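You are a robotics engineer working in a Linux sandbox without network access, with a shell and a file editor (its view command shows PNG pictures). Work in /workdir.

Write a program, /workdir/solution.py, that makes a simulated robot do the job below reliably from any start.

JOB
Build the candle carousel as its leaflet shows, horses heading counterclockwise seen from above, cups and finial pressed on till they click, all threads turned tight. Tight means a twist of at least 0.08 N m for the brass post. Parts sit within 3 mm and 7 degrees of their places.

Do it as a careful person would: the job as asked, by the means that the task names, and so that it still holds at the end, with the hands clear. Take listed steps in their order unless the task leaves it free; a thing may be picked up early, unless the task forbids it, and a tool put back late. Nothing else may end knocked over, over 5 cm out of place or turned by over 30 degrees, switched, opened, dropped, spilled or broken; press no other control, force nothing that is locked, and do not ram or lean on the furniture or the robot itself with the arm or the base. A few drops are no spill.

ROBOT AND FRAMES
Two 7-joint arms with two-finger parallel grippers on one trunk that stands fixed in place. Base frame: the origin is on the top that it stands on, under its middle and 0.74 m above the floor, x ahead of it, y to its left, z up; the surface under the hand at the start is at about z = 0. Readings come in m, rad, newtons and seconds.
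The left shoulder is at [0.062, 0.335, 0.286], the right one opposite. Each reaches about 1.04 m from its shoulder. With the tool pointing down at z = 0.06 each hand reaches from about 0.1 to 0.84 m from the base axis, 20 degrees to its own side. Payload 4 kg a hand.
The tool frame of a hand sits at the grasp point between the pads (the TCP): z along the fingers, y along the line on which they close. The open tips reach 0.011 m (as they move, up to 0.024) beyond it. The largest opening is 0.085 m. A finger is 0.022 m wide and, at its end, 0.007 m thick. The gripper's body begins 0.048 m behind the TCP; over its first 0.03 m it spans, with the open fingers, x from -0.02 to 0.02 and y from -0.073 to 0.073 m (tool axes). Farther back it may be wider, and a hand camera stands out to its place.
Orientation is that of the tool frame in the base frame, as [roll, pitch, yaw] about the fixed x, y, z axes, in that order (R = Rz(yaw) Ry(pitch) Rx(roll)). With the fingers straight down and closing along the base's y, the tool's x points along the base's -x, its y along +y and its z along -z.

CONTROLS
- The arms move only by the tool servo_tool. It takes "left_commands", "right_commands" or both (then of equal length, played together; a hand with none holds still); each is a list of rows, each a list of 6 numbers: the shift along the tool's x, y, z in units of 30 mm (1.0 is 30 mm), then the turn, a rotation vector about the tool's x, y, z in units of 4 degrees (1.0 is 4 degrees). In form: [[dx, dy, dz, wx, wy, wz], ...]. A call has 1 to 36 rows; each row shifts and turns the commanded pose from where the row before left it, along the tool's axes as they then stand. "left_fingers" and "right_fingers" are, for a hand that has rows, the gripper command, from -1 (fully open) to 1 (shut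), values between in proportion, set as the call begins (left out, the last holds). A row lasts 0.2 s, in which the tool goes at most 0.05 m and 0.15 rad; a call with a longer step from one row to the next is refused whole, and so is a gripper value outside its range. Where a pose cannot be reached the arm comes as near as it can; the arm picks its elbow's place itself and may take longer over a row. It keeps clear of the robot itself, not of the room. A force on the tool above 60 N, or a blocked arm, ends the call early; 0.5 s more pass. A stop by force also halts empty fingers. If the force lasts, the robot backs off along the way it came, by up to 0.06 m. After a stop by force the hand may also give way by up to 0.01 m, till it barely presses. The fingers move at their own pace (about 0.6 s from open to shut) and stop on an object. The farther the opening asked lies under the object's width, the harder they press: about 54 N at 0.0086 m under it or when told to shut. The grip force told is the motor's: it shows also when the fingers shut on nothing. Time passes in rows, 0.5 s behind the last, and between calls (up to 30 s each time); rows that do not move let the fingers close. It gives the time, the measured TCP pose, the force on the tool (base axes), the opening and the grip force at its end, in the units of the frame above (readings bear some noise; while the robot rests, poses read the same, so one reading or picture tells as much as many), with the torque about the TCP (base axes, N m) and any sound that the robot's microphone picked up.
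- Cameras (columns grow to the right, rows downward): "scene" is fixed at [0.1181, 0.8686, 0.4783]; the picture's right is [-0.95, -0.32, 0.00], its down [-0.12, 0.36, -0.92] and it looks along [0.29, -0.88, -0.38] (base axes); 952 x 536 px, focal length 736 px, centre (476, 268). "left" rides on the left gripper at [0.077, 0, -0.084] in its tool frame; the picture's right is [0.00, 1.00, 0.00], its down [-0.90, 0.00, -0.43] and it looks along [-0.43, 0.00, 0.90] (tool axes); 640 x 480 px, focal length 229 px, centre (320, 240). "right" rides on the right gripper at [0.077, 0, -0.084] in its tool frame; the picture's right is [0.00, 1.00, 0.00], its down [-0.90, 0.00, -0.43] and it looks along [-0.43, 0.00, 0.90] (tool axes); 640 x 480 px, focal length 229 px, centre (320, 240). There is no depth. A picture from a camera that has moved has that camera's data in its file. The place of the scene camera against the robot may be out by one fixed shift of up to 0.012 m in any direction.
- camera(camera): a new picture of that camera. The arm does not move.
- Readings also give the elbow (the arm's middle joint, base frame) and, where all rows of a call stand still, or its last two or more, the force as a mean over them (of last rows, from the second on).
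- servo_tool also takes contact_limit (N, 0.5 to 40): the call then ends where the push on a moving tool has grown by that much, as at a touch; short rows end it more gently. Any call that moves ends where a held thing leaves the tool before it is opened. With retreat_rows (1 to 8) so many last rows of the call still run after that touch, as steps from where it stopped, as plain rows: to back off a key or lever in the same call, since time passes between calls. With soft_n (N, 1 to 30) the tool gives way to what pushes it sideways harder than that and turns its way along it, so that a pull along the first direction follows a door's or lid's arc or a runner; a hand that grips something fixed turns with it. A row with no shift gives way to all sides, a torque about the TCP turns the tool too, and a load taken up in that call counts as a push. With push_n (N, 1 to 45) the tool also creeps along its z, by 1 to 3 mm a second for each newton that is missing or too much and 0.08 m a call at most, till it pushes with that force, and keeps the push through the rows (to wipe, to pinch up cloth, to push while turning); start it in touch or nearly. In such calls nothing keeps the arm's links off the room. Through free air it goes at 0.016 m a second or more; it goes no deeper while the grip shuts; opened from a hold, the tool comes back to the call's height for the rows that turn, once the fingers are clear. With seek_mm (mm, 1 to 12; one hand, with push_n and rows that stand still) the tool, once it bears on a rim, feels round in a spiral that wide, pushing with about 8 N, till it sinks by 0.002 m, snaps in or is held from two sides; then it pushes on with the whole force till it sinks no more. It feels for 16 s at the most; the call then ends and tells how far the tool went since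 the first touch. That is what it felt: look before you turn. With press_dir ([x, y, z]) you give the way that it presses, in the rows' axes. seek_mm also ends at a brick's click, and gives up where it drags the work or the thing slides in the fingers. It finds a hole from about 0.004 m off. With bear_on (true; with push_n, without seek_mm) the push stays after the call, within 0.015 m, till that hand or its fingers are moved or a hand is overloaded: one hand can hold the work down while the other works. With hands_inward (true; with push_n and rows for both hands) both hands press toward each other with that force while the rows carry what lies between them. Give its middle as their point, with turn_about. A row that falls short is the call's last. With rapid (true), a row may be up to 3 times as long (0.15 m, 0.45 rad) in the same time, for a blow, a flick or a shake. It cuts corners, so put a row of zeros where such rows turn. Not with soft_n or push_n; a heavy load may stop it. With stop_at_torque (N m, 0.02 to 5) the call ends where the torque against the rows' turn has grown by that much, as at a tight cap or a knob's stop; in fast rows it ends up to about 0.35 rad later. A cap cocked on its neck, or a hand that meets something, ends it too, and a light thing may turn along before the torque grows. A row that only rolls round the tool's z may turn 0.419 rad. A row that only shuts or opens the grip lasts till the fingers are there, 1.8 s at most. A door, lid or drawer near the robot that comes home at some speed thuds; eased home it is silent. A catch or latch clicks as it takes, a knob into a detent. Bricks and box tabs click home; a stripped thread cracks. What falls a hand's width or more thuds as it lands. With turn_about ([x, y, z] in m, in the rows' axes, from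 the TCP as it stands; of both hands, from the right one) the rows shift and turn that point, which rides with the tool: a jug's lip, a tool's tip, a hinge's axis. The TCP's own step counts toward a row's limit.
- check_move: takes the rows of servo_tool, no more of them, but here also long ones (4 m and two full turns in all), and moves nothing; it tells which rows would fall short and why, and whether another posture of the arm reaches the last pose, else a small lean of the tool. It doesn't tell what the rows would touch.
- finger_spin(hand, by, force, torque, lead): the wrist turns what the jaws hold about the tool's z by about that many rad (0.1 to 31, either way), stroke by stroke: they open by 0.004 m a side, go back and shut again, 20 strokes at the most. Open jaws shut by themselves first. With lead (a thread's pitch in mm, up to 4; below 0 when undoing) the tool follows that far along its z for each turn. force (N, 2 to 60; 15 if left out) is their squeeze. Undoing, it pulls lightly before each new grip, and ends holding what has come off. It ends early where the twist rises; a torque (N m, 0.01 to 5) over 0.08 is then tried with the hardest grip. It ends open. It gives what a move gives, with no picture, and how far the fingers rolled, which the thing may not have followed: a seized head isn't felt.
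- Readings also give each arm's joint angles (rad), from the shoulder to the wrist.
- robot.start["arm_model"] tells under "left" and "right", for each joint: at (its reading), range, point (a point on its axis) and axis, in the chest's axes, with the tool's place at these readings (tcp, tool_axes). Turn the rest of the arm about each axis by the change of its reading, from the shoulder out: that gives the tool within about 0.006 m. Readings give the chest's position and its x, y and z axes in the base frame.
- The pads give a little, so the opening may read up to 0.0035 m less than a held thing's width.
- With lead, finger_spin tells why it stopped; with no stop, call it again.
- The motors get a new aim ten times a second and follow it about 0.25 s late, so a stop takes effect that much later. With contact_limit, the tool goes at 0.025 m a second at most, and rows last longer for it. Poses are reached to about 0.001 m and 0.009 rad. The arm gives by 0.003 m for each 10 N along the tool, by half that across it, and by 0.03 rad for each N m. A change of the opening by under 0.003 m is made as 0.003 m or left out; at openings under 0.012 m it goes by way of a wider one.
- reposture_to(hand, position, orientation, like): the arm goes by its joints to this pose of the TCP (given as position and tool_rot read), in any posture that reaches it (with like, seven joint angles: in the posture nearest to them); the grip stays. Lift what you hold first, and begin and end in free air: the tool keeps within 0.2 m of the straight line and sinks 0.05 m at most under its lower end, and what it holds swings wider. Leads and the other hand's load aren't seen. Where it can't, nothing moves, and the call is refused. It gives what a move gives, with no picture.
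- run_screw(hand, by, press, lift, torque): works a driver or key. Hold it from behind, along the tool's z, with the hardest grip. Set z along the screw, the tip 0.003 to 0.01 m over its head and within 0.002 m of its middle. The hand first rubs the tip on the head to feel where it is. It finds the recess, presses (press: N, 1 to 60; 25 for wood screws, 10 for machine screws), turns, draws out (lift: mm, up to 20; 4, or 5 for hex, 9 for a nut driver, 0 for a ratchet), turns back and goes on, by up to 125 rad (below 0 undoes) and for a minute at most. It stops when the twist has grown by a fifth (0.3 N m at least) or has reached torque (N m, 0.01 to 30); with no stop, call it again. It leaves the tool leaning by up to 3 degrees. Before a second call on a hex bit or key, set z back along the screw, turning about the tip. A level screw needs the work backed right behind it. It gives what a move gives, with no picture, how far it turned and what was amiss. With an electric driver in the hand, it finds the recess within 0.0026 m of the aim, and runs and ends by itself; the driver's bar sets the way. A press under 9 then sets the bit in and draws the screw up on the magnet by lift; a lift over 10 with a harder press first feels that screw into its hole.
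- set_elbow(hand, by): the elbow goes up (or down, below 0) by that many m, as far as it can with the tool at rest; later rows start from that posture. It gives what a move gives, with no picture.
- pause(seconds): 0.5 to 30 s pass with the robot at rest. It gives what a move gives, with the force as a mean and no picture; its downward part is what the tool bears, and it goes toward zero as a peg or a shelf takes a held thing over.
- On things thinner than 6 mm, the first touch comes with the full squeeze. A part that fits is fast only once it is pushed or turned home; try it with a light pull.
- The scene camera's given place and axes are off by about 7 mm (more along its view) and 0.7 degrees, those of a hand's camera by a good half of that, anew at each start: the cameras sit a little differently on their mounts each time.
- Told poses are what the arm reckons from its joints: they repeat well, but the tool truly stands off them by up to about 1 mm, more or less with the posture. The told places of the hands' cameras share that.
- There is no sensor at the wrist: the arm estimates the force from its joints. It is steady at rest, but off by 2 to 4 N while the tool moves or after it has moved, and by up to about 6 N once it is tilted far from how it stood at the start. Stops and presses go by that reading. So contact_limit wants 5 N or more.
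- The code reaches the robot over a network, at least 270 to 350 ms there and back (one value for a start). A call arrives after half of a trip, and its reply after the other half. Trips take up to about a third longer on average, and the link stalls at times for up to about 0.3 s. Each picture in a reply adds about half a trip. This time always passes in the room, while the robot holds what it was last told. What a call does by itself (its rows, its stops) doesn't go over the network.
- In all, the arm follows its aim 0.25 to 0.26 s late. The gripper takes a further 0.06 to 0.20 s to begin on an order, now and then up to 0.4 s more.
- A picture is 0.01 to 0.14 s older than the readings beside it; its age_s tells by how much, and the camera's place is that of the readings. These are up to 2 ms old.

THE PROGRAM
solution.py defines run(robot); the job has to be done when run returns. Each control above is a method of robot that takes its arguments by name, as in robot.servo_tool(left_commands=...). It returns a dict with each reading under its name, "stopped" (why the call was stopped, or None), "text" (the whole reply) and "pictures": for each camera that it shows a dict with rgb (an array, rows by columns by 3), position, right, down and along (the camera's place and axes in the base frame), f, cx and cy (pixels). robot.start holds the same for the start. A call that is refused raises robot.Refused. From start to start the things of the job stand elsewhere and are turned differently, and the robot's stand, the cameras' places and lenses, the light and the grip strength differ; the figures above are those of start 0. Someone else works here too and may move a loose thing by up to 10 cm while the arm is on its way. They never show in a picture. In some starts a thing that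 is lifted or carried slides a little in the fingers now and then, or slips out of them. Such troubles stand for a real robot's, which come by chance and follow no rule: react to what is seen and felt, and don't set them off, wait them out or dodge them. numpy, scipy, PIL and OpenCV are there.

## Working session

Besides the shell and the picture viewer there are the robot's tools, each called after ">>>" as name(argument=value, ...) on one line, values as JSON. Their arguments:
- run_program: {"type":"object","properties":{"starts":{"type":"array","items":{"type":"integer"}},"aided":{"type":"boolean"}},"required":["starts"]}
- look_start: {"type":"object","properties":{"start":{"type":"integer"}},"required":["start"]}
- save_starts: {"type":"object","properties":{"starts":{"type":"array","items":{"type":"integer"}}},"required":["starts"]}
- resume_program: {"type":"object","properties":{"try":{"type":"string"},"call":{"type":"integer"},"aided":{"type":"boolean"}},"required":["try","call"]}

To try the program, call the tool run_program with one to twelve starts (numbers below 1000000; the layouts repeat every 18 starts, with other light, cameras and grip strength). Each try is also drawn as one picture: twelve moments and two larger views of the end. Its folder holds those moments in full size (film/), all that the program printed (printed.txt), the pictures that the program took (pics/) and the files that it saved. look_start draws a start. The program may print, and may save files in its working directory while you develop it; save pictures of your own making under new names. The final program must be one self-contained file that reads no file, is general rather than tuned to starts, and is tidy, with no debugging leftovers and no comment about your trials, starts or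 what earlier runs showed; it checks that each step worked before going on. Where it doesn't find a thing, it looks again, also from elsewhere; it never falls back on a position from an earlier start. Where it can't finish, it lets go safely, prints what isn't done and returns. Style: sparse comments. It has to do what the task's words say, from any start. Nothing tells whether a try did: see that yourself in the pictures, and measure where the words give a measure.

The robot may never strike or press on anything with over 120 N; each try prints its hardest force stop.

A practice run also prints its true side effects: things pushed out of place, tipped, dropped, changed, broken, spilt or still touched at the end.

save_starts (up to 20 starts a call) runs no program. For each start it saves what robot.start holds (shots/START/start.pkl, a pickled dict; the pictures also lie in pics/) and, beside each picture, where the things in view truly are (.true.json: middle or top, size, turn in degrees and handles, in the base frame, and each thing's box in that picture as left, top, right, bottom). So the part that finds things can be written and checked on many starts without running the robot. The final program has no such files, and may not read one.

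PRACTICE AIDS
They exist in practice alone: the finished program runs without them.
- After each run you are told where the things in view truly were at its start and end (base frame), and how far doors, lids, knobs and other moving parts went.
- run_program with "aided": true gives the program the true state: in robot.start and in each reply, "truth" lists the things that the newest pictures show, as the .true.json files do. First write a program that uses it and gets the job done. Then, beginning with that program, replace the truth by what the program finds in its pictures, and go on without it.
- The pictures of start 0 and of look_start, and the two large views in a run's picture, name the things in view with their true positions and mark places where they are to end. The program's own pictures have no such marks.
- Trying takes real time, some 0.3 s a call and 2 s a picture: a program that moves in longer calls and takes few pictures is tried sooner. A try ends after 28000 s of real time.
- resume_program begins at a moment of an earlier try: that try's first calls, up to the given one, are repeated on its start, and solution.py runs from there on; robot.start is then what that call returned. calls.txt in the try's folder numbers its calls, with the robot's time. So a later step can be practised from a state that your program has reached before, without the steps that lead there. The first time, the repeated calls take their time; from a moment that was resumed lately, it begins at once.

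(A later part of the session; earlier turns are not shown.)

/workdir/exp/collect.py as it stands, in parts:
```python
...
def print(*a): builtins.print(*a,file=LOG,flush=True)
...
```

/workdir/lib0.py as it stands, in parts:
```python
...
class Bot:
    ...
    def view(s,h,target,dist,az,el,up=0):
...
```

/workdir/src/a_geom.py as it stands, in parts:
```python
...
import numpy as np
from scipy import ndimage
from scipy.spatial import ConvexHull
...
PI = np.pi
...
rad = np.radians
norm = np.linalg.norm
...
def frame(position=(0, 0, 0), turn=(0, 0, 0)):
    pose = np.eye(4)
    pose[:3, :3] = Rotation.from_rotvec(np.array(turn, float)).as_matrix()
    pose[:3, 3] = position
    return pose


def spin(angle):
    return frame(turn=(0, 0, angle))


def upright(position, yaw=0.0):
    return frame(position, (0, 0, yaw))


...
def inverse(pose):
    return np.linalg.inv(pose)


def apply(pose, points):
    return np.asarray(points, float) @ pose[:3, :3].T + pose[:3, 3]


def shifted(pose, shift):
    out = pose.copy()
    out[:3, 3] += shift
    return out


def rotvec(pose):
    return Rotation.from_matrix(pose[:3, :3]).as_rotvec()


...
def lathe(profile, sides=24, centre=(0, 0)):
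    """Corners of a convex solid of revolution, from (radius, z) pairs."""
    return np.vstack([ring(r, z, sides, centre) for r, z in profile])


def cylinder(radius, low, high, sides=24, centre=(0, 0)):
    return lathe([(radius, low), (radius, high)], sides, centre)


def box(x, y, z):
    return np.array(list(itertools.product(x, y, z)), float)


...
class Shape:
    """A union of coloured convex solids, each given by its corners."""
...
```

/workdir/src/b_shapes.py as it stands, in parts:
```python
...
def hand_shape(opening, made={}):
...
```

>>> run_program(starts=[13,14,15,16,17], aided=true)

```text
start 13: the program ran to its end; ended at 149 s after 78 calls; force stops 0; side effects: none; picture: runs/009_start13/film.png
truly, at the start (base frame, m): carousel base middle [0.333, 0.07, 0.016], turned -90.0 degrees; carousel turntable middle [0.279, 0.308, 0.067], turned -31.0 degrees; carousel horse middle [0.384, 0.391, 0.029], turned 78.0 degrees; carousel horse middle [0.386, 0.502, 0.029], turned -64.0 degrees; striped canopy middle [0.483, 0.25, 0.021], turned -90.0 degrees; wooden fan middle [0.433, -0.155, 0.013], turned -80.0 degrees; short red candle middle [0.508, -0.022, 0.027], turned 100.0 degrees; short red candle middle [0.158, 0.077, 0.027], turned -155.0 degrees; short red candle middle [0.171, -0.285, 0.027], turned 12.0 degrees; short red candle middle [0.286, -0.289, 0.027], turned -84.0 degrees; brass post middle [0.463, 0.435, 0.086], turned 18.0 degrees; yellow finial middle [0.474, 0.369, 0.012], turned 63.0 degrees; candle cup middle [0.116, 0.017, 0.013], turned -173.0 degrees; candle cup middle [0.159, -0.117, 0.013], turned 177.0 degrees; candle cup middle [0.17, -0.034, 0.013], turned 80.0 degrees; candle block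 middle [0.296, -0.165, 0.008], turned -90.0 degrees
truly, at the end (base frame, m): carousel base middle [0.333, 0.07, 0.016], turned -90.0 degrees; carousel turntable middle [0.279, 0.308, 0.067], turned -31.0 degrees; carousel horse middle [0.139, 0.159, 0.029], turned 71.0 degrees; carousel horse middle [0.384, 0.391, 0.029], turned 78.0 degrees; carousel horse middle [0.386, 0.502, 0.029], turned -64.0 degrees; striped canopy middle [0.483, 0.25, 0.021], turned -90.0 degrees; wooden fan middle [0.433, -0.155, 0.013], turned -80.0 degrees; short red candle middle [0.508, -0.022, 0.027], turned 100.0 degrees; short red candle middle [0.158, 0.077, 0.027], turned -155.0 degrees; short red candle middle [0.171, -0.285, 0.027], turned 12.0 degrees; short red candle middle [0.286, -0.289, 0.027], turned -84.0 degrees; brass post middle [0.463, 0.435, 0.086], turned 18.0 degrees; yellow finial middle [0.474, 0.369, 0.012], turned 63.0 degrees; candle cup middle [0.034, -0.115, 0.013], turned -168.0 degrees; candle cup middle [0.116, 0.017, 0.013], turned -173.0 degrees; candle cup middle [0.159, -0.117, 0.013], turned 177.0 degrees

start 14: the program ran to its end; ended at 147 s after 78 calls; force stops 0; side effects: none; picture: runs/009_start14/film.png
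truly, at the start (base frame, m): carousel base middle [0.333, -0.03, 0.016], turned -90.0 degrees; carousel turntable middle [0.2, 0.25, 0.067], turned 72.0 degrees; carousel horse middle [0.281, 0.118, 0.029], turned -172.0 degrees; carousel horse middle [0.166, 0.087, 0.029], turned 156.0 degrees; carousel horse middle [0.434, 0.338, 0.029], turned -39.0 degrees; striped canopy middle [0.41, 0.183, 0.021], turned -76.0 degrees; wooden fan middle [0.433, -0.255, 0.013], turned -80.0 degrees; short red candle middle [0.495, 0.083, 0.027], turned -7.0 degrees; short red candle middle [0.189, -0.099, 0.027], turned 29.0 degrees; short red candle middle [0.144, -0.078, 0.027], turned -97.0 degrees; short red candle middle [0.178, -0.181, 0.027], turned 28.0 degrees; brass post middle [0.517, 0.257, 0.086], turned 1.0 degrees; yellow finial middle [0.536, 0.313, 0.012], turned 34.0 degrees; candle cup middle [0.094, -0.199, 0.013], turned 162.0 degrees; candle cup middle [0.181, -0.013, 0.013], turned 83.0 degrees; candle cup middle [0.087, -0.018, 0.013], turned 42.0 degrees
truly, at the end (base frame, m): carousel base middle [0.333, -0.03, 0.016], turned -90.0 degrees; carousel turntable middle [0.2, 0.25, 0.067], turned 72.0 degrees; carousel horse middle [0.281, 0.118, 0.029], turned -172.0 degrees; carousel horse middle [0.166, 0.087, 0.029], turned 156.0 degrees; carousel horse middle [0.434, 0.338, 0.029], turned -39.0 degrees; striped canopy middle [0.41, 0.183, 0.021], turned -76.0 degrees; wooden fan middle [0.433, -0.255, 0.013], turned -80.0 degrees; short red candle middle [0.495, 0.083, 0.027], turned -7.0 degrees; short red candle middle [0.189, -0.099, 0.027], turned 29.0 degrees; short red candle middle [0.144, -0.078, 0.027], turned -97.0 degrees; short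 red candle middle [0.178, -0.181, 0.027], turned 28.0 degrees; brass post middle [0.517, 0.257, 0.086], turned 1.0 degrees; yellow finial middle [0.536, 0.313, 0.012], turned 34.0 degrees; candle cup middle [0.145, -0.399, 0.013], turned -157.0 degrees; candle cup middle [0.094, -0.199, 0.013], turned 162.0 degrees; candle cup middle [0.181, -0.013, 0.013], turned 83.0 degrees

start 15: the program ran to its end; ended at 152 s after 78 calls; force stops 0; side effects: none; picture: runs/009_start15/film.png
truly, at the start (base frame, m): carousel base middle [0.364, -0.016, 0.016], turned -92.0 degrees; carousel turntable middle [0.176, 0.175, 0.067], turned -89.0 degrees; carousel horse middle [0.593, 0.322, 0.029], turned -141.0 degrees; carousel horse middle [0.244, 0.411, 0.029], turned -3.0 degrees; striped canopy middle [0.371, 0.227, 0.021], turned 30.0 degrees; wooden fan middle [0.433, -0.255, 0.013], turned -80.0 degrees; short red candle middle [0.26, 0.152, 0.027], turned 29.0 degrees; short red candle middle [0.182, 0.053, 0.027], turned 149.0 degrees; short red candle middle [0.227, -0.063, 0.027], turned -136.0 degrees; short red candle middle [0.278, -0.388, 0.027], turned 170.0 degrees; brass post middle [0.524, 0.282, 0.086], turned 39.0 degrees; yellow finial middle [0.491, 0.208, 0.012], turned 147.0 degrees; candle cup middle [0.201, -0.174, 0.013], turned 161.0 degrees; candle cup middle [0.182, -0.083, 0.013], turned -168.0 degrees; candle cup middle [0.22, -0.326, 0.013], turned -105.0 degrees; candle block middle [0.296, -0.265, 0.008], turned -90.0 degrees
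truly, at the end (base frame, m): carousel base middle [0.364, -0.016, 0.016], turned -92.0 degrees; carousel turntable middle [0.176, 0.175, 0.067], turned -89.0 degrees; carousel horse middle [0.593, 0.322, 0.029], turned -141.0 degrees; carousel horse middle [0.244, 0.411, 0.029], turned -3.0 degrees; striped canopy middle [0.371, 0.227, 0.021], turned 30.0 degrees; wooden fan middle [0.433, -0.255, 0.013], turned -80.0 degrees; short red candle middle [0.26, 0.152, 0.027], turned 29.0 degrees; short red candle middle [0.182, 0.053, 0.027], turned 149.0 degrees; short red candle middle [0.227, -0.063, 0.027], turned -136.0 degrees; short red candle middle [0.278, -0.388, 0.027], turned 170.0 degrees; brass post middle [0.524, 0.282, 0.086], turned 39.0 degrees; yellow finial middle [0.491, 0.208, 0.012], turned 147.0 degrees; candle cup middle [0.201, -0.174, 0.013], turned 161.0 degrees; candle cup middle [0.071, -0.146, 0.013], turned 69.0 degrees; candle cup middle [0.182, -0.083, 0.013], turned -168.0 degrees; candle cup middle [0.22, -0.326, 0.013], turned -105.0 degrees

start 16: the program ran to its end; ended at 149 s after 78 calls; force stops 0; side effects: none; picture: runs/009_start16/film.png
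truly, at the start (base frame, m): carousel base middle [0.333, -0.03, 0.016], turned -90.0 degrees; carousel turntable middle [0.328, 0.21, 0.067], turned -83.0 degrees; carousel horse middle [0.464, 0.396, 0.029], turned -49.0 degrees; carousel horse middle [0.539, 0.314, 0.029], turned -37.0 degrees; carousel horse middle [0.41, 0.344, 0.029], turned -100.0 degrees; striped canopy middle [0.475, 0.153, 0.021], turned -92.0 degrees; wooden fan middle [0.433, -0.255, 0.013], turned -80.0 degrees; short red candle middle [0.149, -0.3, 0.027], turned 150.0 degrees; short red candle middle [0.229, -0.311, 0.027], turned 57.0 degrees; short red candle middle [0.235, -0.38, 0.027], turned -78.0 degrees; short red candle middle [0.142, -0.345, 0.027], turned 78.0 degrees; brass post middle [0.473, 0.284, 0.086], turned -31.0 degrees; yellow finial middle [0.471, 0.032, 0.02], turned 22.0 degrees; candle cup middle [0.509, -0.047, 0.013], turned 92.0 degrees; candle cup middle [0.227, -0.236, 0.013], turned 115.0 degrees; carousel leaflet middle [0.649, 0.013, 0.133], turned -89.0 degrees
truly, at the end (base frame, m): carousel base middle [0.333, -0.03, 0.016], turned -90.0 degrees; carousel turntable middle [0.328, 0.21, 0.067], turned -83.0 degrees; carousel horse middle [0.464, 0.396, 0.029], turned -49.0 degrees; carousel horse middle [0.539, 0.314, 0.029], turned -37.0 degrees; carousel horse middle [0.41, 0.344, 0.029], turned -100.0 degrees; striped canopy middle [0.475, 0.153, 0.021], turned -92.0 degrees; wooden fan middle [0.433, -0.255, 0.013], turned -80.0 degrees; short red candle middle [0.149, -0.3, 0.027], turned 150.0 degrees; short red candle middle [0.229, -0.311, 0.027], turned 57.0 degrees; short red candle middle [0.235, -0.38, 0.027], turned -78.0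 degrees; short red candle middle [0.142, -0.345, 0.027], turned 78.0 degrees; brass post middle [0.473, 0.284, 0.086], turned -31.0 degrees; yellow finial middle [0.471, 0.032, 0.02], turned 22.0 degrees; candle cup middle [0.509, -0.047, 0.013], turned 92.0 degrees; candle cup middle [0.146, -0.155, 0.013], turned -128.0 degrees; candle cup middle [0.155, -0.04, 0.013], turned -87.0 degrees

start 17: the program ran to its end; ended at 152 s after 78 calls; force stops 0; side effects: none; picture: runs/009_start17/film.png
truly, at the start (base frame, m): carousel base middle [0.333, 0.17, 0.016], turned -90.0 degrees; carousel turntable middle [0.22, 0.396, 0.067], turned -79.0 degrees; carousel horse middle [0.254, 0.604, 0.029], turned -38.0 degrees; carousel horse middle [0.336, 0.464, 0.029], turned -94.0 degrees; carousel horse middle [0.469, 0.52, 0.029], turned -131.0 degrees; striped canopy middle [0.483, 0.35, 0.021], turned -90.0 degrees; wooden fan middle [0.429, -0.059, 0.013], turned -87.0 degrees; short red candle middle [0.105, 0.243, 0.027], turned 162.0 degrees; short red candle middle [0.128, 0.069, 0.027], turned -69.0 degrees; short red candle middle [0.236, 0.011, 0.027], turned 179.0 degrees; brass post middle [0.544, 0.447, 0.086], turned -29.0 degrees; yellow finial middle [0.346, 0.403, 0.012], turned -173.0 degrees; candle cup middle [0.51, 0.194, 0.013], turned 65.0 degrees; candle cup middle [0.117, 0.167, 0.013], turned 148.0 degrees; candle cup middle [0.131, -0.119, 0.013], turned -129.0 degrees; candle cup middle [0.176, 0.087, 0.013], turned 66.0 degrees
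truly, at the end (base frame, m): carousel base middle [0.333, 0.17, 0.016], turned -90.0 degrees; carousel turntable middle [0.22, 0.396, 0.067], turned -79.0 degrees; carousel horse middle [0.254, 0.604, 0.029], turned -38.0 degrees; carousel horse middle [0.336, 0.464, 0.029], turned -94.0 degrees; carousel horse middle [0.469, 0.52, 0.029], turned -131.0 degrees; striped canopy middle [0.483, 0.35, 0.021], turned -90.0 degrees; wooden fan middle [0.429, -0.059, 0.013], turned -87.0 degrees; short red candle middle [0.105, 0.243, 0.027], turned 162.0 degrees; short red candle middle [0.059, 0.058, 0.027], turned 125.0 degrees; short red candle middle [0.128, 0.069, 0.027], turned -69.0 degrees; short red candle middle [0.236, 0.011, 0.027], turned 179.0 degrees; brass post middle [0.544, 0.447, 0.086], turned -29.0 degrees; yellow finial middle [0.346, 0.403, 0.012], turned -173.0 degrees; candle cup middle [0.51, 0.194, 0.013], turned 65.0 degrees; candle cup middle [0.117, 0.167, 0.013], turned 148.0 degrees; candle cup middle [0.131, -0.119, 0.013], turned -129.0 degrees
```

```bash
cd /workdir
python3 - <<'E'
import pickle,glob,numpy as np
out={}
for s in range(18):
    d=glob.glob(f'runs/00[789]_start{s}/shots.pkl')[0]
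    L=pickle.load(open(d,'rb'))
    seen={}
    for e in L:
        for t in e['truth']: seen[(t['name'],tuple(t['centre']))]=t
    out[s]=list(seen.values())
    from collections import Counter
    c=Counter(t['name'] for t in seen.values())
    print(s,len(L),c['candle cup'],c['short red candle'],c['carousel horse'],[(t['name'],t['centre'],t['size']) for t in seen.values() if s in(5,16) and not any(k in t['name'] for k in('cup','red candle','horse','base','turntable','canopy','fan','post','finial'))])
pickle.dump(out,open('truth.pkl','wb'))
E
```

```text
0 34 3 4 3 []
1 34 4 4 3 []
2 34 4 4 3 []
3 34 3 4 3 []
4 31 4 4 3 []
5 34 4 4 3 [('steel tower', [0.443, -0.645, 0.066], [0.046, 0.046, 0.132]), ('candle block', [0.296, -0.365, 0.008], [0.18, 0.038, 0.016])]
6 34 4 4 3 []
7 34 3 4 3 []
8 34 3 4 3 []
9 34 3 4 3 []
10 34 3 4 3 []
11 34 4 4 3 []
12 34 4 4 3 []
13 34 4 4 3 []
14 34 4 4 3 []
15 34 4 4 3 []
16 34 4 4 3 [('steel tower', [0.443, -0.545, 0.066], [0.046, 0.046, 0.132])]
17 34 4 4 3 []
```

```bash
cd /workdir; cat > dev.py <<'E'
import glob,pickle,os,sys,time
for f in sorted(glob.glob('/workdir/src/*.py')): exec(compile(open(f).read(),f,'exec'))
TRUTH=pickle.load(open('/workdir/truth.pkl','rb'))
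def shots(s):
    L=pickle.load(open(glob.glob(f'/workdir/runs/00[789]_start{s}/shots.pkl')[0] if isinstance(s,int) else s,'rb'))
    for e in L: e['rgb']=cv2.imdecode(e['png'],1)
    return L
def grid(ims,cols):
    h=max(i.shape[0] for i in ims); w=max(i.shape[1] for i in ims)
    M=np.zeros((-(-len(ims)//cols)*h,cols*w,3),np.uint8)
    for k,i in enumerate(ims): r,c=divmod(k,cols); M[r*h:r*h+i.shape[0],c*w:c*w+i.shape[1]]=i
    return M
def save(ims,cols,name='a'): cv2.imwrite(f'/workdir/v/{name}.png',grid(ims,cols)[:,:,::-1])
E
python3 - <<'E'
from dev import *
ims=[]
for s in (1,4,5,9,12,17):
    L=shots(s); ims+=[L[2]['rgb'][:380]] if s in(1,4) else []
    ims+=[L[6 if s!=5 else 22]['rgb'][:380]] if s not in(1,4) else []
save(ims,3)
for s in range(18):
    L=shots(s); o=''
    for side in('left','right'):
        m=[]
        for e in L:
            if e['side']==side and e['tag']=='survey':
                X=np.stack(np.meshgrid(np.arange(0.1,0.5,0.01),np.arange(-0.4,0.5,0.01),[0]),-1).reshape(-1,3)
                d=X-e['position']; z=d@e['along']; u=(320+228.6*d@e['right']/z).astype(int); v=(240+228.6*d@e['down']/z).astype(int)
                k=(z>0)&(u>0)&(u<640)&(v>0)&(v<280); m.append(np.median(e['rgb'][v[k],u[k]],0))
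        m=np.array(m); o+=f" {side} {m[:,1].min():.0f}-{m[:,1].max():.0f} r/g {(m[:,0]/m[:,1]).min():.2f}-{(m[:,0]/m[:,1]).max():.2f} b/g {(m[:,2]/m[:,1]).min():.2f}-{(m[:,2]/m[:,1]).max():.2f}"
    print(s,o)
E
```

```text
0  left 96-123 r/g 1.12-1.22 b/g 0.86-0.97 right 97-110 r/g 1.08-1.14 b/g 0.88-1.07
1  left 86-124 r/g 1.05-1.19 b/g 0.93-1.12 right 81-107 r/g 1.05-1.11 b/g 0.82-1.00
2  left 116-135 r/g 1.09-1.13 b/g 0.89-1.05 right 98-115 r/g 1.09-1.11 b/g 0.78-0.97
3  left 106-141 r/g 1.06-1.13 b/g 0.88-1.06 right 90-117 r/g 1.07-1.10 b/g 0.78-0.99
4  left 73-93 r/g 1.09-1.21 b/g 0.91-1.25 right 56-100 r/g 1.14-1.54 b/g 0.78-0.96
5  left 123-146 r/g 1.05-1.09 b/g 0.89-1.00 right 87-125 r/g 1.06-1.13 b/g 0.95-1.18
6  left 96-122 r/g 1.09-1.18 b/g 0.89-1.04 right 95-127 r/g 1.08-1.11 b/g 0.80-0.98
7  left 106-128 r/g 1.09-1.14 b/g 0.90-1.07 right 107-114 r/g 1.09-1.11 b/g 0.79-0.98
8  left 98-126 r/g 1.12-1.18 b/g 0.89-1.08 right 90-112 r/g 1.03-1.07 b/g 0.87-1.06
9  left 99-116 r/g 1.09-1.15 b/g 0.86-0.96 right 90-106 r/g 1.05-1.13 b/g 0.88-1.09
10  left 102-118 r/g 1.04-1.08 b/g 0.90-1.03 right 98-113 r/g 1.10-1.14 b/g 0.82-0.98
11  left 100-141 r/g 1.08-1.17 b/g 0.88-1.02 right 88-110 r/g 1.05-1.11 b/g 0.90-1.10
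12  left 72-104 r/g 1.06-1.31 b/g 0.96-1.35 right 89-116 r/g 1.08-1.18 b/g 0.79-1.00
13  left 104-140 r/g 1.06-1.11 b/g 0.89-1.02 right 88-107 r/g 1.12-1.15 b/g 0.78-0.95
14  left 132-156 r/g 1.08-1.13 b/g 0.88-0.98 right 101-116 r/g 1.06-1.13 b/g 0.88-1.09
15  left 101-127 r/g 1.09-1.12 b/g 0.85-0.96 right 92-119 r/g 1.08-1.16 b/g 0.86-1.09
16  left 96-134 r/g 1.06-1.16 b/g 0.87-1.02 right 99-122 r/g 1.11-1.16 b/g 0.86-1.03
17  left 98-119 r/g 1.07-1.10 b/g 0.89-1.01 right 87-118 r/g 1.05-1.09 b/g 0.84-0.99
```

View /workdir/v/a.png

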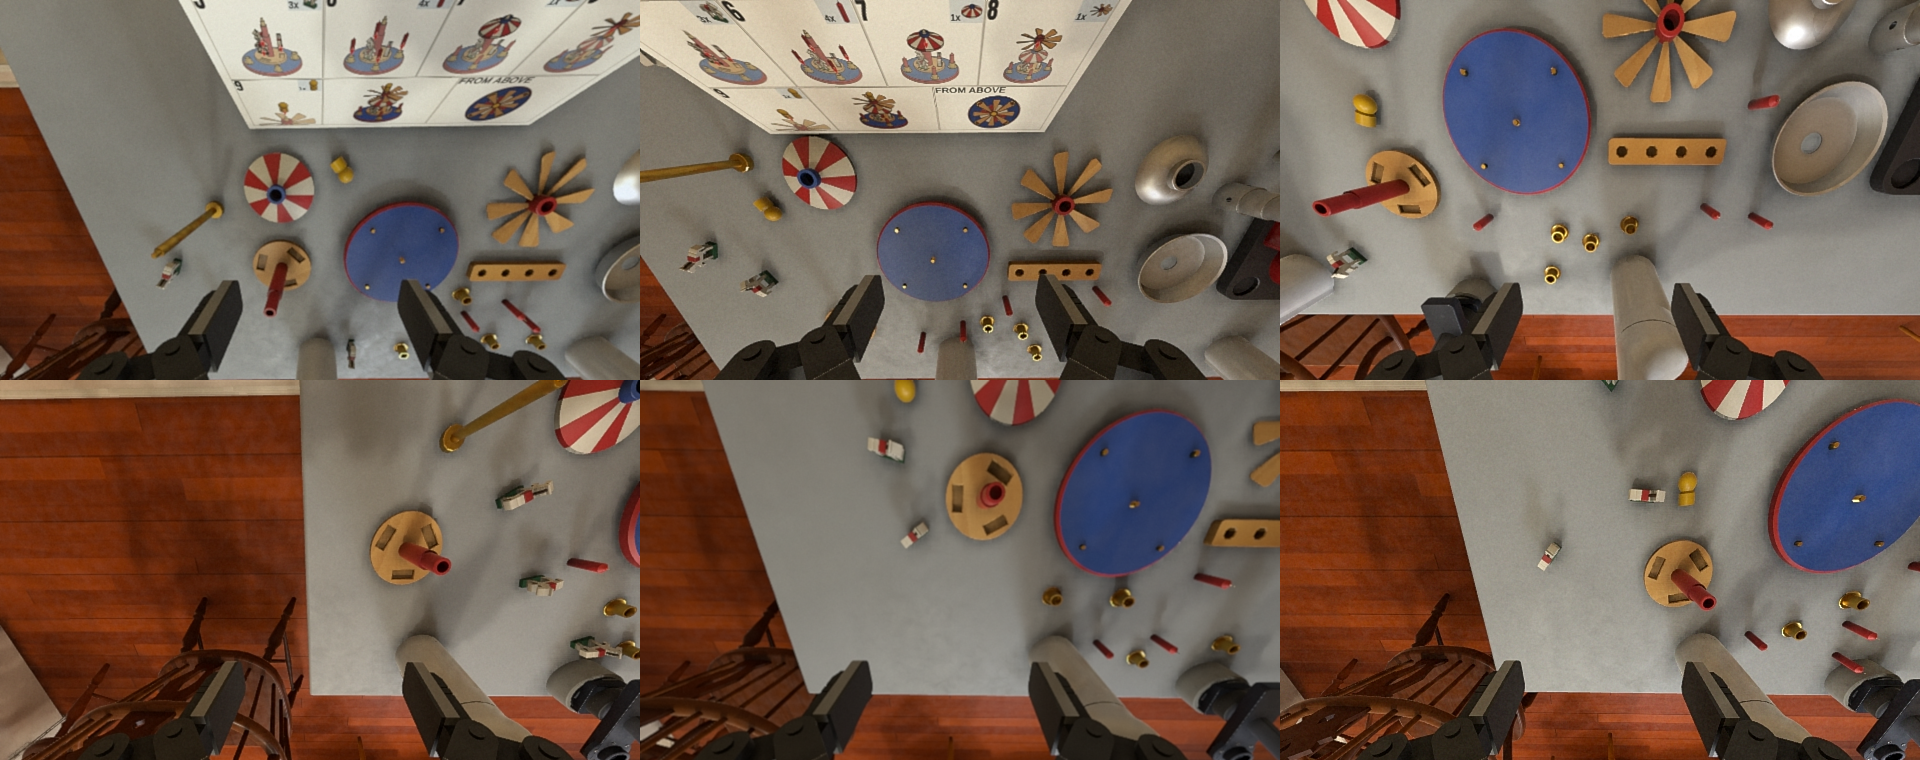

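```bash
cd /workdir; sed -i 's/^from scipy import ndimage/from scipy import ndimage\nfrom scipy.optimize import least_squares/' src/a_geom.py
cat > src/d_vision.py <<'E'

# ---------------------------------------------------------------- vision

COLOURS = ['none', 'black', 'white', 'red', 'blue', 'green', 'gold', 'shade']


class Thing:
    def __init__(self, kind, pose, shape=None):
        self.kind, self.pose = kind, pose
        self.shape = shape or SHAPES[kind]
        self.placed = False

    @property
    def middle(self):
        return apply(self.pose, self.shape.middle)

    def at(self, pose):
        return Thing(self.kind, pose, self.shape)


def ramp(value, low, high):
    return np.clip((value - low) / (high - low), 0, 1)


def camera_pose(picture):
    axes = np.array([picture['right'], picture['down'], picture['along']], float).T
    return frame(picture['position'], Rotation.from_matrix(axes).as_rotvec())


def colour_maps(rgb):
    """The picture balanced on the grey top, and how well each pixel fits each colour."""
    rgb = rgb.astype(np.float32)
    few = rgb[:330:4, ::4].reshape(-1, 3) + 1
    few = few[(few.min(1) > 35) & (few.max(1) < 245)]
    tint = np.log(few[:, [0, 2]] / few[:, [1]])
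    cast, level = np.array([0.08, -0.04]), 110.0
    for width in (0.35, 0.2, 0.12, 0.08):
        grey = norm(tint - cast, axis=1) < width
        if grey.sum() > 50:
            cast, level = np.median(tint[grey], axis=0), np.median(few[grey, 1])
    rgb *= (110 / level / np.exp([cast[0], 0, cast[1]])).astype(np.float32)
    r, g, b = cv2.split(cv2.GaussianBlur(rgb, (0, 0), 0.6))
    total = r + g + b + 25
    warm, yellow, light = (r - g) / total, (g - b) / total, np.log(total / 355)
    plain = 1 - ramp(np.hypot(warm, yellow), 0.05, 0.10)
    around = cv2.GaussianBlur(light * plain, (0, 0), 18) / (cv2.GaussianBlur(plain, (0, 0), 18) + 1e-3)
    return rgb, {'red': ramp(warm - 0.7 * np.maximum(yellow, 0), 0.10, 0.24),
                 'gold': ramp(yellow, 0.05, 0.13) * ramp(warm - yellow, 0.14, 0.06),
                 'blue': ramp(-yellow, 0.04, 0.13) * ramp(-warm, -0.02, 0.02),
                 'green': ramp(-warm, 0.02, 0.08) * ramp(yellow, -0.03, 0.02),
                 'white': ramp(light - around, -0.05, 0.25) * (1 - ramp(np.hypot(warm, yellow), 0.08, 0.14)),
                 'black': ramp(light, -0.4, -0.9), 'shade': -light, 'plain': plain}


class View:
    """A picture from a hand's camera; the lens holds that camera's measured offset."""

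    def __init__(self, picture, lens, opening):
        self.told, self.lens = camera_pose(picture), lens
        self.f, self.centre = picture['f'], np.array([picture['cx'], picture['cy']])
        self.rgb, self.maps = colour_maps(picture['rgb'])
        self.size = np.array(self.rgb.shape[1::-1])
        self.hand = Thing('hand', self.told @ inverse(lens.mount), hand_shape(opening))

    @property
    def pose(self):
        return self.told @ self.lens.offset

    def project(self, points, pose=None):
        pose = self.pose if pose is None else pose
        local = (points - pose[:3, 3]) @ pose[:3, :3]
        return self.centre + self.f * local[..., :2] / np.maximum(local[..., 2:], 0.005)

    def inside(self, pixels, border=2):
        return ((pixels > border) & (pixels < self.size - 1 - border)).all(-1)

    def rays(self, pixels):
        local = np.c_[(pixels - self.centre) / self.f, np.ones(len(pixels))]
        return local / norm(local, axis=1)[:, None] @ self.pose[:3, :3].T

    def render(self, things, pixels):
        """For each pixel the number of the thing seen (or -1), its colour and its distance."""
        rays, eye = self.rays(pixels), self.pose[:3, 3]
        owner, colour, depth = np.full(len(rays), -1), np.zeros(len(rays), int), np.full(len(rays), np.inf)
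        for number, thing in enumerate(things):
            toward = thing.middle - eye
            near = np.flatnonzero(toward @ toward - (rays @ toward) ** 2 < thing.shape.radius ** 2)
            if len(near):
                distance, solid = thing.shape.cast(apply(inverse(thing.pose), eye), rays[near] @ thing.pose[:3, :3])
                hit = distance < depth[near]
                owner[near[hit]], depth[near[hit]] = number, distance[hit]
                colour[near[hit]] = np.array([COLOURS.index(c) for c in thing.shape.colours])[solid[hit]]
        return owner, colour, depth

    def sample(self, image, pixels):
        flat = pixels.reshape(-1, 2).T[::-1]
        if image.ndim == 2:
            return ndimage.map_coordinates(image, flat, order=1, mode='nearest').reshape(pixels.shape[:-1])
        return np.stack([self.sample(image[..., c], pixels) for c in range(3)], -1)


class Lens:
    def __init__(self, mount):
        self.mount, self.offset = mount, np.eye(4)


def outline(thing, view, others):
    """Visible points on the thing's colour borders: own coordinates, pixels, outward normals, colours."""
    found = []
    for colour, corners in zip(thing.shape.colours, thing.shape.corners):
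        pixels = view.project(apply(thing.pose, corners))
        if not view.inside(pixels, -200).any():
            continue
        order = cv2.convexHull(pixels.astype(np.float32), returnPoints=False)[:, 0]
        order = np.r_[order, order[0]]
        sides = np.diff(pixels[order], axis=0)
        way = np.r_[0, np.cumsum(norm(sides, axis=1))]
        count = int(np.clip(way[-1] / 2, 6, 140))
        at = (np.arange(count) + 0.5) * way[-1] / count
        k = np.clip(np.searchsorted(way, at) - 1, 0, len(sides) - 1)
        share = ((at - way[k]) / (way[k + 1] - way[k]))[:, None]
        normals = sides[k][:, ::-1] * (1, -1) / norm(sides[k], axis=1)[:, None]
        found.append(np.c_[corners[order[k]] * (1 - share) + corners[order[k + 1]] * share, normals,
                           np.full(count, COLOURS.index(colour))])
    if not found:
        return np.zeros((0, 3)), np.zeros((0, 2)), np.zeros((0, 2)), np.zeros(0, int)
    found = np.vstack(found)
    points, normals, colours = found[:, :3], found[:, 3:5], found[:, 5].astype(int)
    world = apply(thing.pose, points)
    pixels, distance = view.project(world), norm(world - view.pose[:3, 3], axis=1)
    owner, colour, depth = (v.reshape(4, -1) for v in view.render(
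        [thing, view.hand] + others, np.vstack([pixels + t * normals for t in (-0.5, -2, 1, 3)])))
    seen = (view.inside(pixels, 4) & (owner[0] == 0) & (colour[0] == colours) & (owner[1] != 1)
            & (depth[0] > distance - 0.008) & (colour[2] != colours) & (colour[3] != colours)
            & ((owner[2:] <= 0) | (depth[2:] > distance - 0.002)).all(0))
    return points[seen], pixels[seen], normals[seen], colours[seen]


def find_edges(view, pixels, normals, colours, reach):
    """Where each colour ends along its normal, and how clearly."""
    steps = np.arange(-reach - 3, reach + 3.01, 0.5)
    line = pixels[:, None] + steps[:, None] * normals[:, None]
    side = normals[:, None, ::-1] * (0.8, -0.8)
    profile = np.zeros(line.shape[:2])
    for colour in np.unique(colours):
        k = colours == colour
        profile[k] = sum(view.sample(view.maps[COLOURS[colour]], line[k] + s * side[k]) for s in (-1, 0, 1)) / 3
    profile[colours == COLOURS.index('shade')] *= 3
    fall = np.minimum(profile[:, 3:-9] - profile[:, 9:-3], 1.5)
    best = (fall * np.exp(-0.5 * (steps[6:-6] / (reach + 1)) ** 2)).argmax(1)
    rows = np.arange(len(best))
    strength, offset = fall[rows, best], steps[6:-6][best]
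    window = np.linspace(-2, 2, 9)
    for _ in range(2):
        rgb = view.sample(view.rgb, pixels[:, None] + (offset[:, None] + window)[..., None] * normals[:, None])
        change = np.einsum('ijk,ik->ij', np.diff(rgb, axis=1), rgb[:, -1] - rgb[:, 0]).clip(0) ** 2 + 1e-6
        offset = offset + (change @ (window[1:] - 0.25) / change.sum(1)).clip(-0.75, 0.75)
    return offset, ramp(strength, 0.2, 0.6)


def match(thing, view, others, reach):
    points, pixels, normals, colours = outline(thing, view, others)
    offset, weight = find_edges(view, pixels, normals, colours, reach) if len(points) else (np.zeros(0),) * 2
    return points, normals, (pixels * normals).sum(1) + offset, weight


def misses(view, camera, pose, matched):
    points, normals, target, weight = matched
    return ((view.project(apply(pose, points), camera) * normals).sum(1) - target) * weight


def fit(thing, views, others, doubt, reaches=(6, 3, 2), pivot=None):
    """The pose whose outline best meets the pictures' edges. Doubt: shifts and turns along the pivot's axes."""
    doubt = np.array(doubt, float)
    free = np.flatnonzero(doubt)
    pivot = frame(thing.pose[:3, 3]) if pivot is None else pivot
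    inner = inverse(pivot) @ thing.pose

    def posed(x):
        change = np.zeros(6)
        change[free] = x * doubt[free]
        return pivot @ frame(change[:3], change[3:]) @ inner

    x = np.zeros(len(free))
    for reach in reaches:
        pairs = [(view, view.pose, match(thing.at(posed(x)), view, others, reach)) for view in views]

        def cost(x):
            pose = posed(x)
            return np.concatenate([misses(view, camera, pose, m) for view, camera, m in pairs] + [x * 0.7])

        x = least_squares(cost, x, loss='cauchy', f_scale=0.25 * reach, max_nfev=12).x
    return posed(x)


def agreement(thing, view, others):
    """How well the picture's colours cover the thing and end at its outline (0 to 1), and how much is seen."""
    corners = view.project(apply(thing.pose, thing.shape.all_corners))
    pad = max(2.5, 0.004 * view.f / norm(thing.middle - view.pose[:3, 3]))
    low, high = np.maximum(corners.min(0) - pad, 0), np.minimum(corners.max(0) + pad, view.size - 1)
    if (high - low).min() < 3 or (thing.middle - view.pose[:3, 3]) @ view.pose[:3, 2] < 0.03:
        return 0.0, 0.0
    step = max(1.0, np.sqrt(np.prod(high - low) / 1200))
    grid = np.stack(np.meshgrid(np.arange(low[0], high[0], step), np.arange(low[1], high[1], step)), -1)
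    pixels = grid.reshape(-1, 2)
    whole = view.render([thing], pixels)[0] == 0
    near = ndimage.distance_transform_edt(~whole.reshape(grid.shape[:2])).ravel() <= max(pad / step, 1)
    owner, colour, _ = view.render([thing, view.hand] + others, pixels[near])
    total = weights = 0.0
    for name in set(thing.shape.colours) - {'shade'}:
        same = (colour == COLOURS.index(name)) | ((colour == COLOURS.index('shade')) & (name == 'gold'))
        mine, clear = (owner == 0) & same, (owner <= 0) | ((owner > 1) & ~same & ~whole[near])
        if mine.any():
            seen = view.sample(view.maps[name], pixels[near])
            weight = np.sqrt(mine.sum()) * (0.3 if name == 'white' else 1)
            total += weight * seen[mine].sum() / (mine.sum() + seen[clear & ~mine].sum())
            weights += weight
    in_frame = view.inside(corners, 0).mean()
    return total / max(weights, 1e-9), in_frame * (owner == 0).sum() / max(whole.sum(), 1)


def score(thing, views, others):
    """Mean agreement over the views that show the thing."""
    quality, seen = np.array([agreement(thing, view, others) for view in views]).T
    return float(quality @ seen ** 2 / (seen @ seen + 0.02))


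def calibrate(lens, views, base, others, reaches=(14, 8, 4, 2, 2)):
    """Finds the camera's offset on its mount from views of the base taken all round."""
    doubt = np.array([0.004] * 3 + [0.008] * 3 + [0.01, 0.01, 0.05])
    start, x = base.pose, np.zeros(9)

    def posed(x):
        v = x * doubt
        return frame(v[:3], v[3:6]), shifted(start, (v[6], v[7], 0)) @ spin(v[8])

    for reach in reaches:
        pairs = [(view, match(base, view, others, reach)) for view in views]

        def cost(x):
            offset, pose = posed(x)
            return np.concatenate([misses(view, view.told @ offset, pose, m) for view, m in pairs] + [x * 0.7])

        result = least_squares(cost, x, loss='cauchy', f_scale=0.3 * reach, max_nfev=15)
        x = result.x
        lens.offset, base.pose = posed(x)
    return float(np.median(np.abs(result.fun)))

E
cat >> dev.py <<'E'
MOUNT=np.eye(4); MOUNT[:3,:3]=np.array([[0,1,0],[-0.9028,0,-0.43],[-0.43,0,0.9028]]).T; MOUNT[:3,3]=[0.077,0,-0.084]
KIND={'carousel base':'base','carousel turntable':'turntable','carousel horse':'horse','striped canopy':'canopy','wooden fan':'fan','short red candle':'candle','brass post':'post','yellow finial':'finial','candle cup':'cup'}
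def true_pose(t):
    k=KIND[t['name']]; c=np.array(t['centre']); yaw=rad(t['yaw'])
    if t['tilt']<5: return upright((c[0],c[1],c[2]-t['size'][2]/2),yaw)
    return None
def load(s):
    L=shots(s); lens={}
    for side in('left','right'):
        ms=[inverse(e['tool'])@camera_pose(e) for e in L if e['side']==side]
        if ms: lens[side]=Lens(frame(np.mean([m[:3,3] for m in ms],0),np.mean([rotvec(m) for m in ms],0)))
    for e in L: e['view']=View(e,lens[e['side']],e['opening'])
    return L,lens
def overlay(view,things,focus,others=(),zoom=None,size=300,reach=2,gamma=0.75):
    px=view.project(apply(focus.pose,focus.shape.all_corners)); c=(px.min(0)+px.max(0))/2; h=max((px.max(0)-px.min(0)).max()*0.62,16) if zoom is None else zoom
    k=size/2/h; A=np.array([[k,0,size/2-k*c[0]],[0,k,size/2-k*c[1]]])
    im=cv2.warpAffine((255*np.clip(view.rgb/255,0,1)**gamma).astype(np.uint8),A,(size,size),flags=cv2.INTER_CUBIC)
    for t in things:
        _,p,n,col=outline(t,view,[o for o in others if o is not t])
        for q in p: cv2.circle(im,tuple(np.round((A@np.r_[q,1])*16).astype(int)),12,(0,255,255),-1,cv2.LINE_AA,4)
    return im
E
cat > dims.py <<'E'
from dev import *
# parametric shapes for dimension fitting
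def base(d): return [('red',lathe([(d['R'],0),(d['R'],d['h1']),(d['R2'],d['h2'])],96)),('blue',cylinder(d['Rb'],d['h2']-0.1,d['h'],96))]+[('gold',cylinder(d['rs'],d['h'],d['hs'],12,d['Rs']*np.array([np.cos(a),np.sin(a)]))) for a in PI/4+np.arange(4)*PI/2]+[('gold',cylinder(d['rc'],d['h'],32,12))]
D0=dict(R=106,h1=14,R2=104,h2=17.5,Rb=103,h=18,rs=3.5,hs=26,Rs=85,rc=4)
SHAPES={'base':Shape(base(D0))}
import builtins,dev; dev.SHAPES=SHAPES
if __name__=='__main__':
  L,lens=load(0)
  t=[t for t in TRUTH[0] if t['name']=='carousel base'][0]
  b=Thing('base',true_pose(t))
  V=[e['view'] for e in L if e['side']=='left' and e['tag']=='roll']
  t0=time.time(); print(calibrate(lens['left'],V,b,[]),time.time()-t0,lens['left'].offset[:3,3]*1000,np.degrees(rotvec(lens['left'].offset)),b.pose[:3,3])
  st=Thing('x',b.pose,Shape([base(D0)[2]])); ce=Thing('x',b.pose,Shape([base(D0)[-1]]))
  rim=lambda a: Thing('x',b.pose,Shape([('red',box((-9,9),(-9,9),(0,18))+np.array([104*np.cos(a),104*np.sin(a),0]))]))
  save([overlay(V[4],[b],b,size=400),overlay(V[4],[b],st,size=400),overlay(V[5],[b],ce,size=400),overlay(V[6],[b],st,size=400)]+[overlay(V[4],[b],rim(a),size=400) for a in(0,1.5,3,4.7)],4)
E
python3 dims.py
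```

```text
0.44369769759524047 0.6214127540588379 [ 2.27596896 -6.24799486  5.38552164] [-0.40248951  0.07364921  0.11322824] [ 0.33281658 -0.03004492  0.        ]
```

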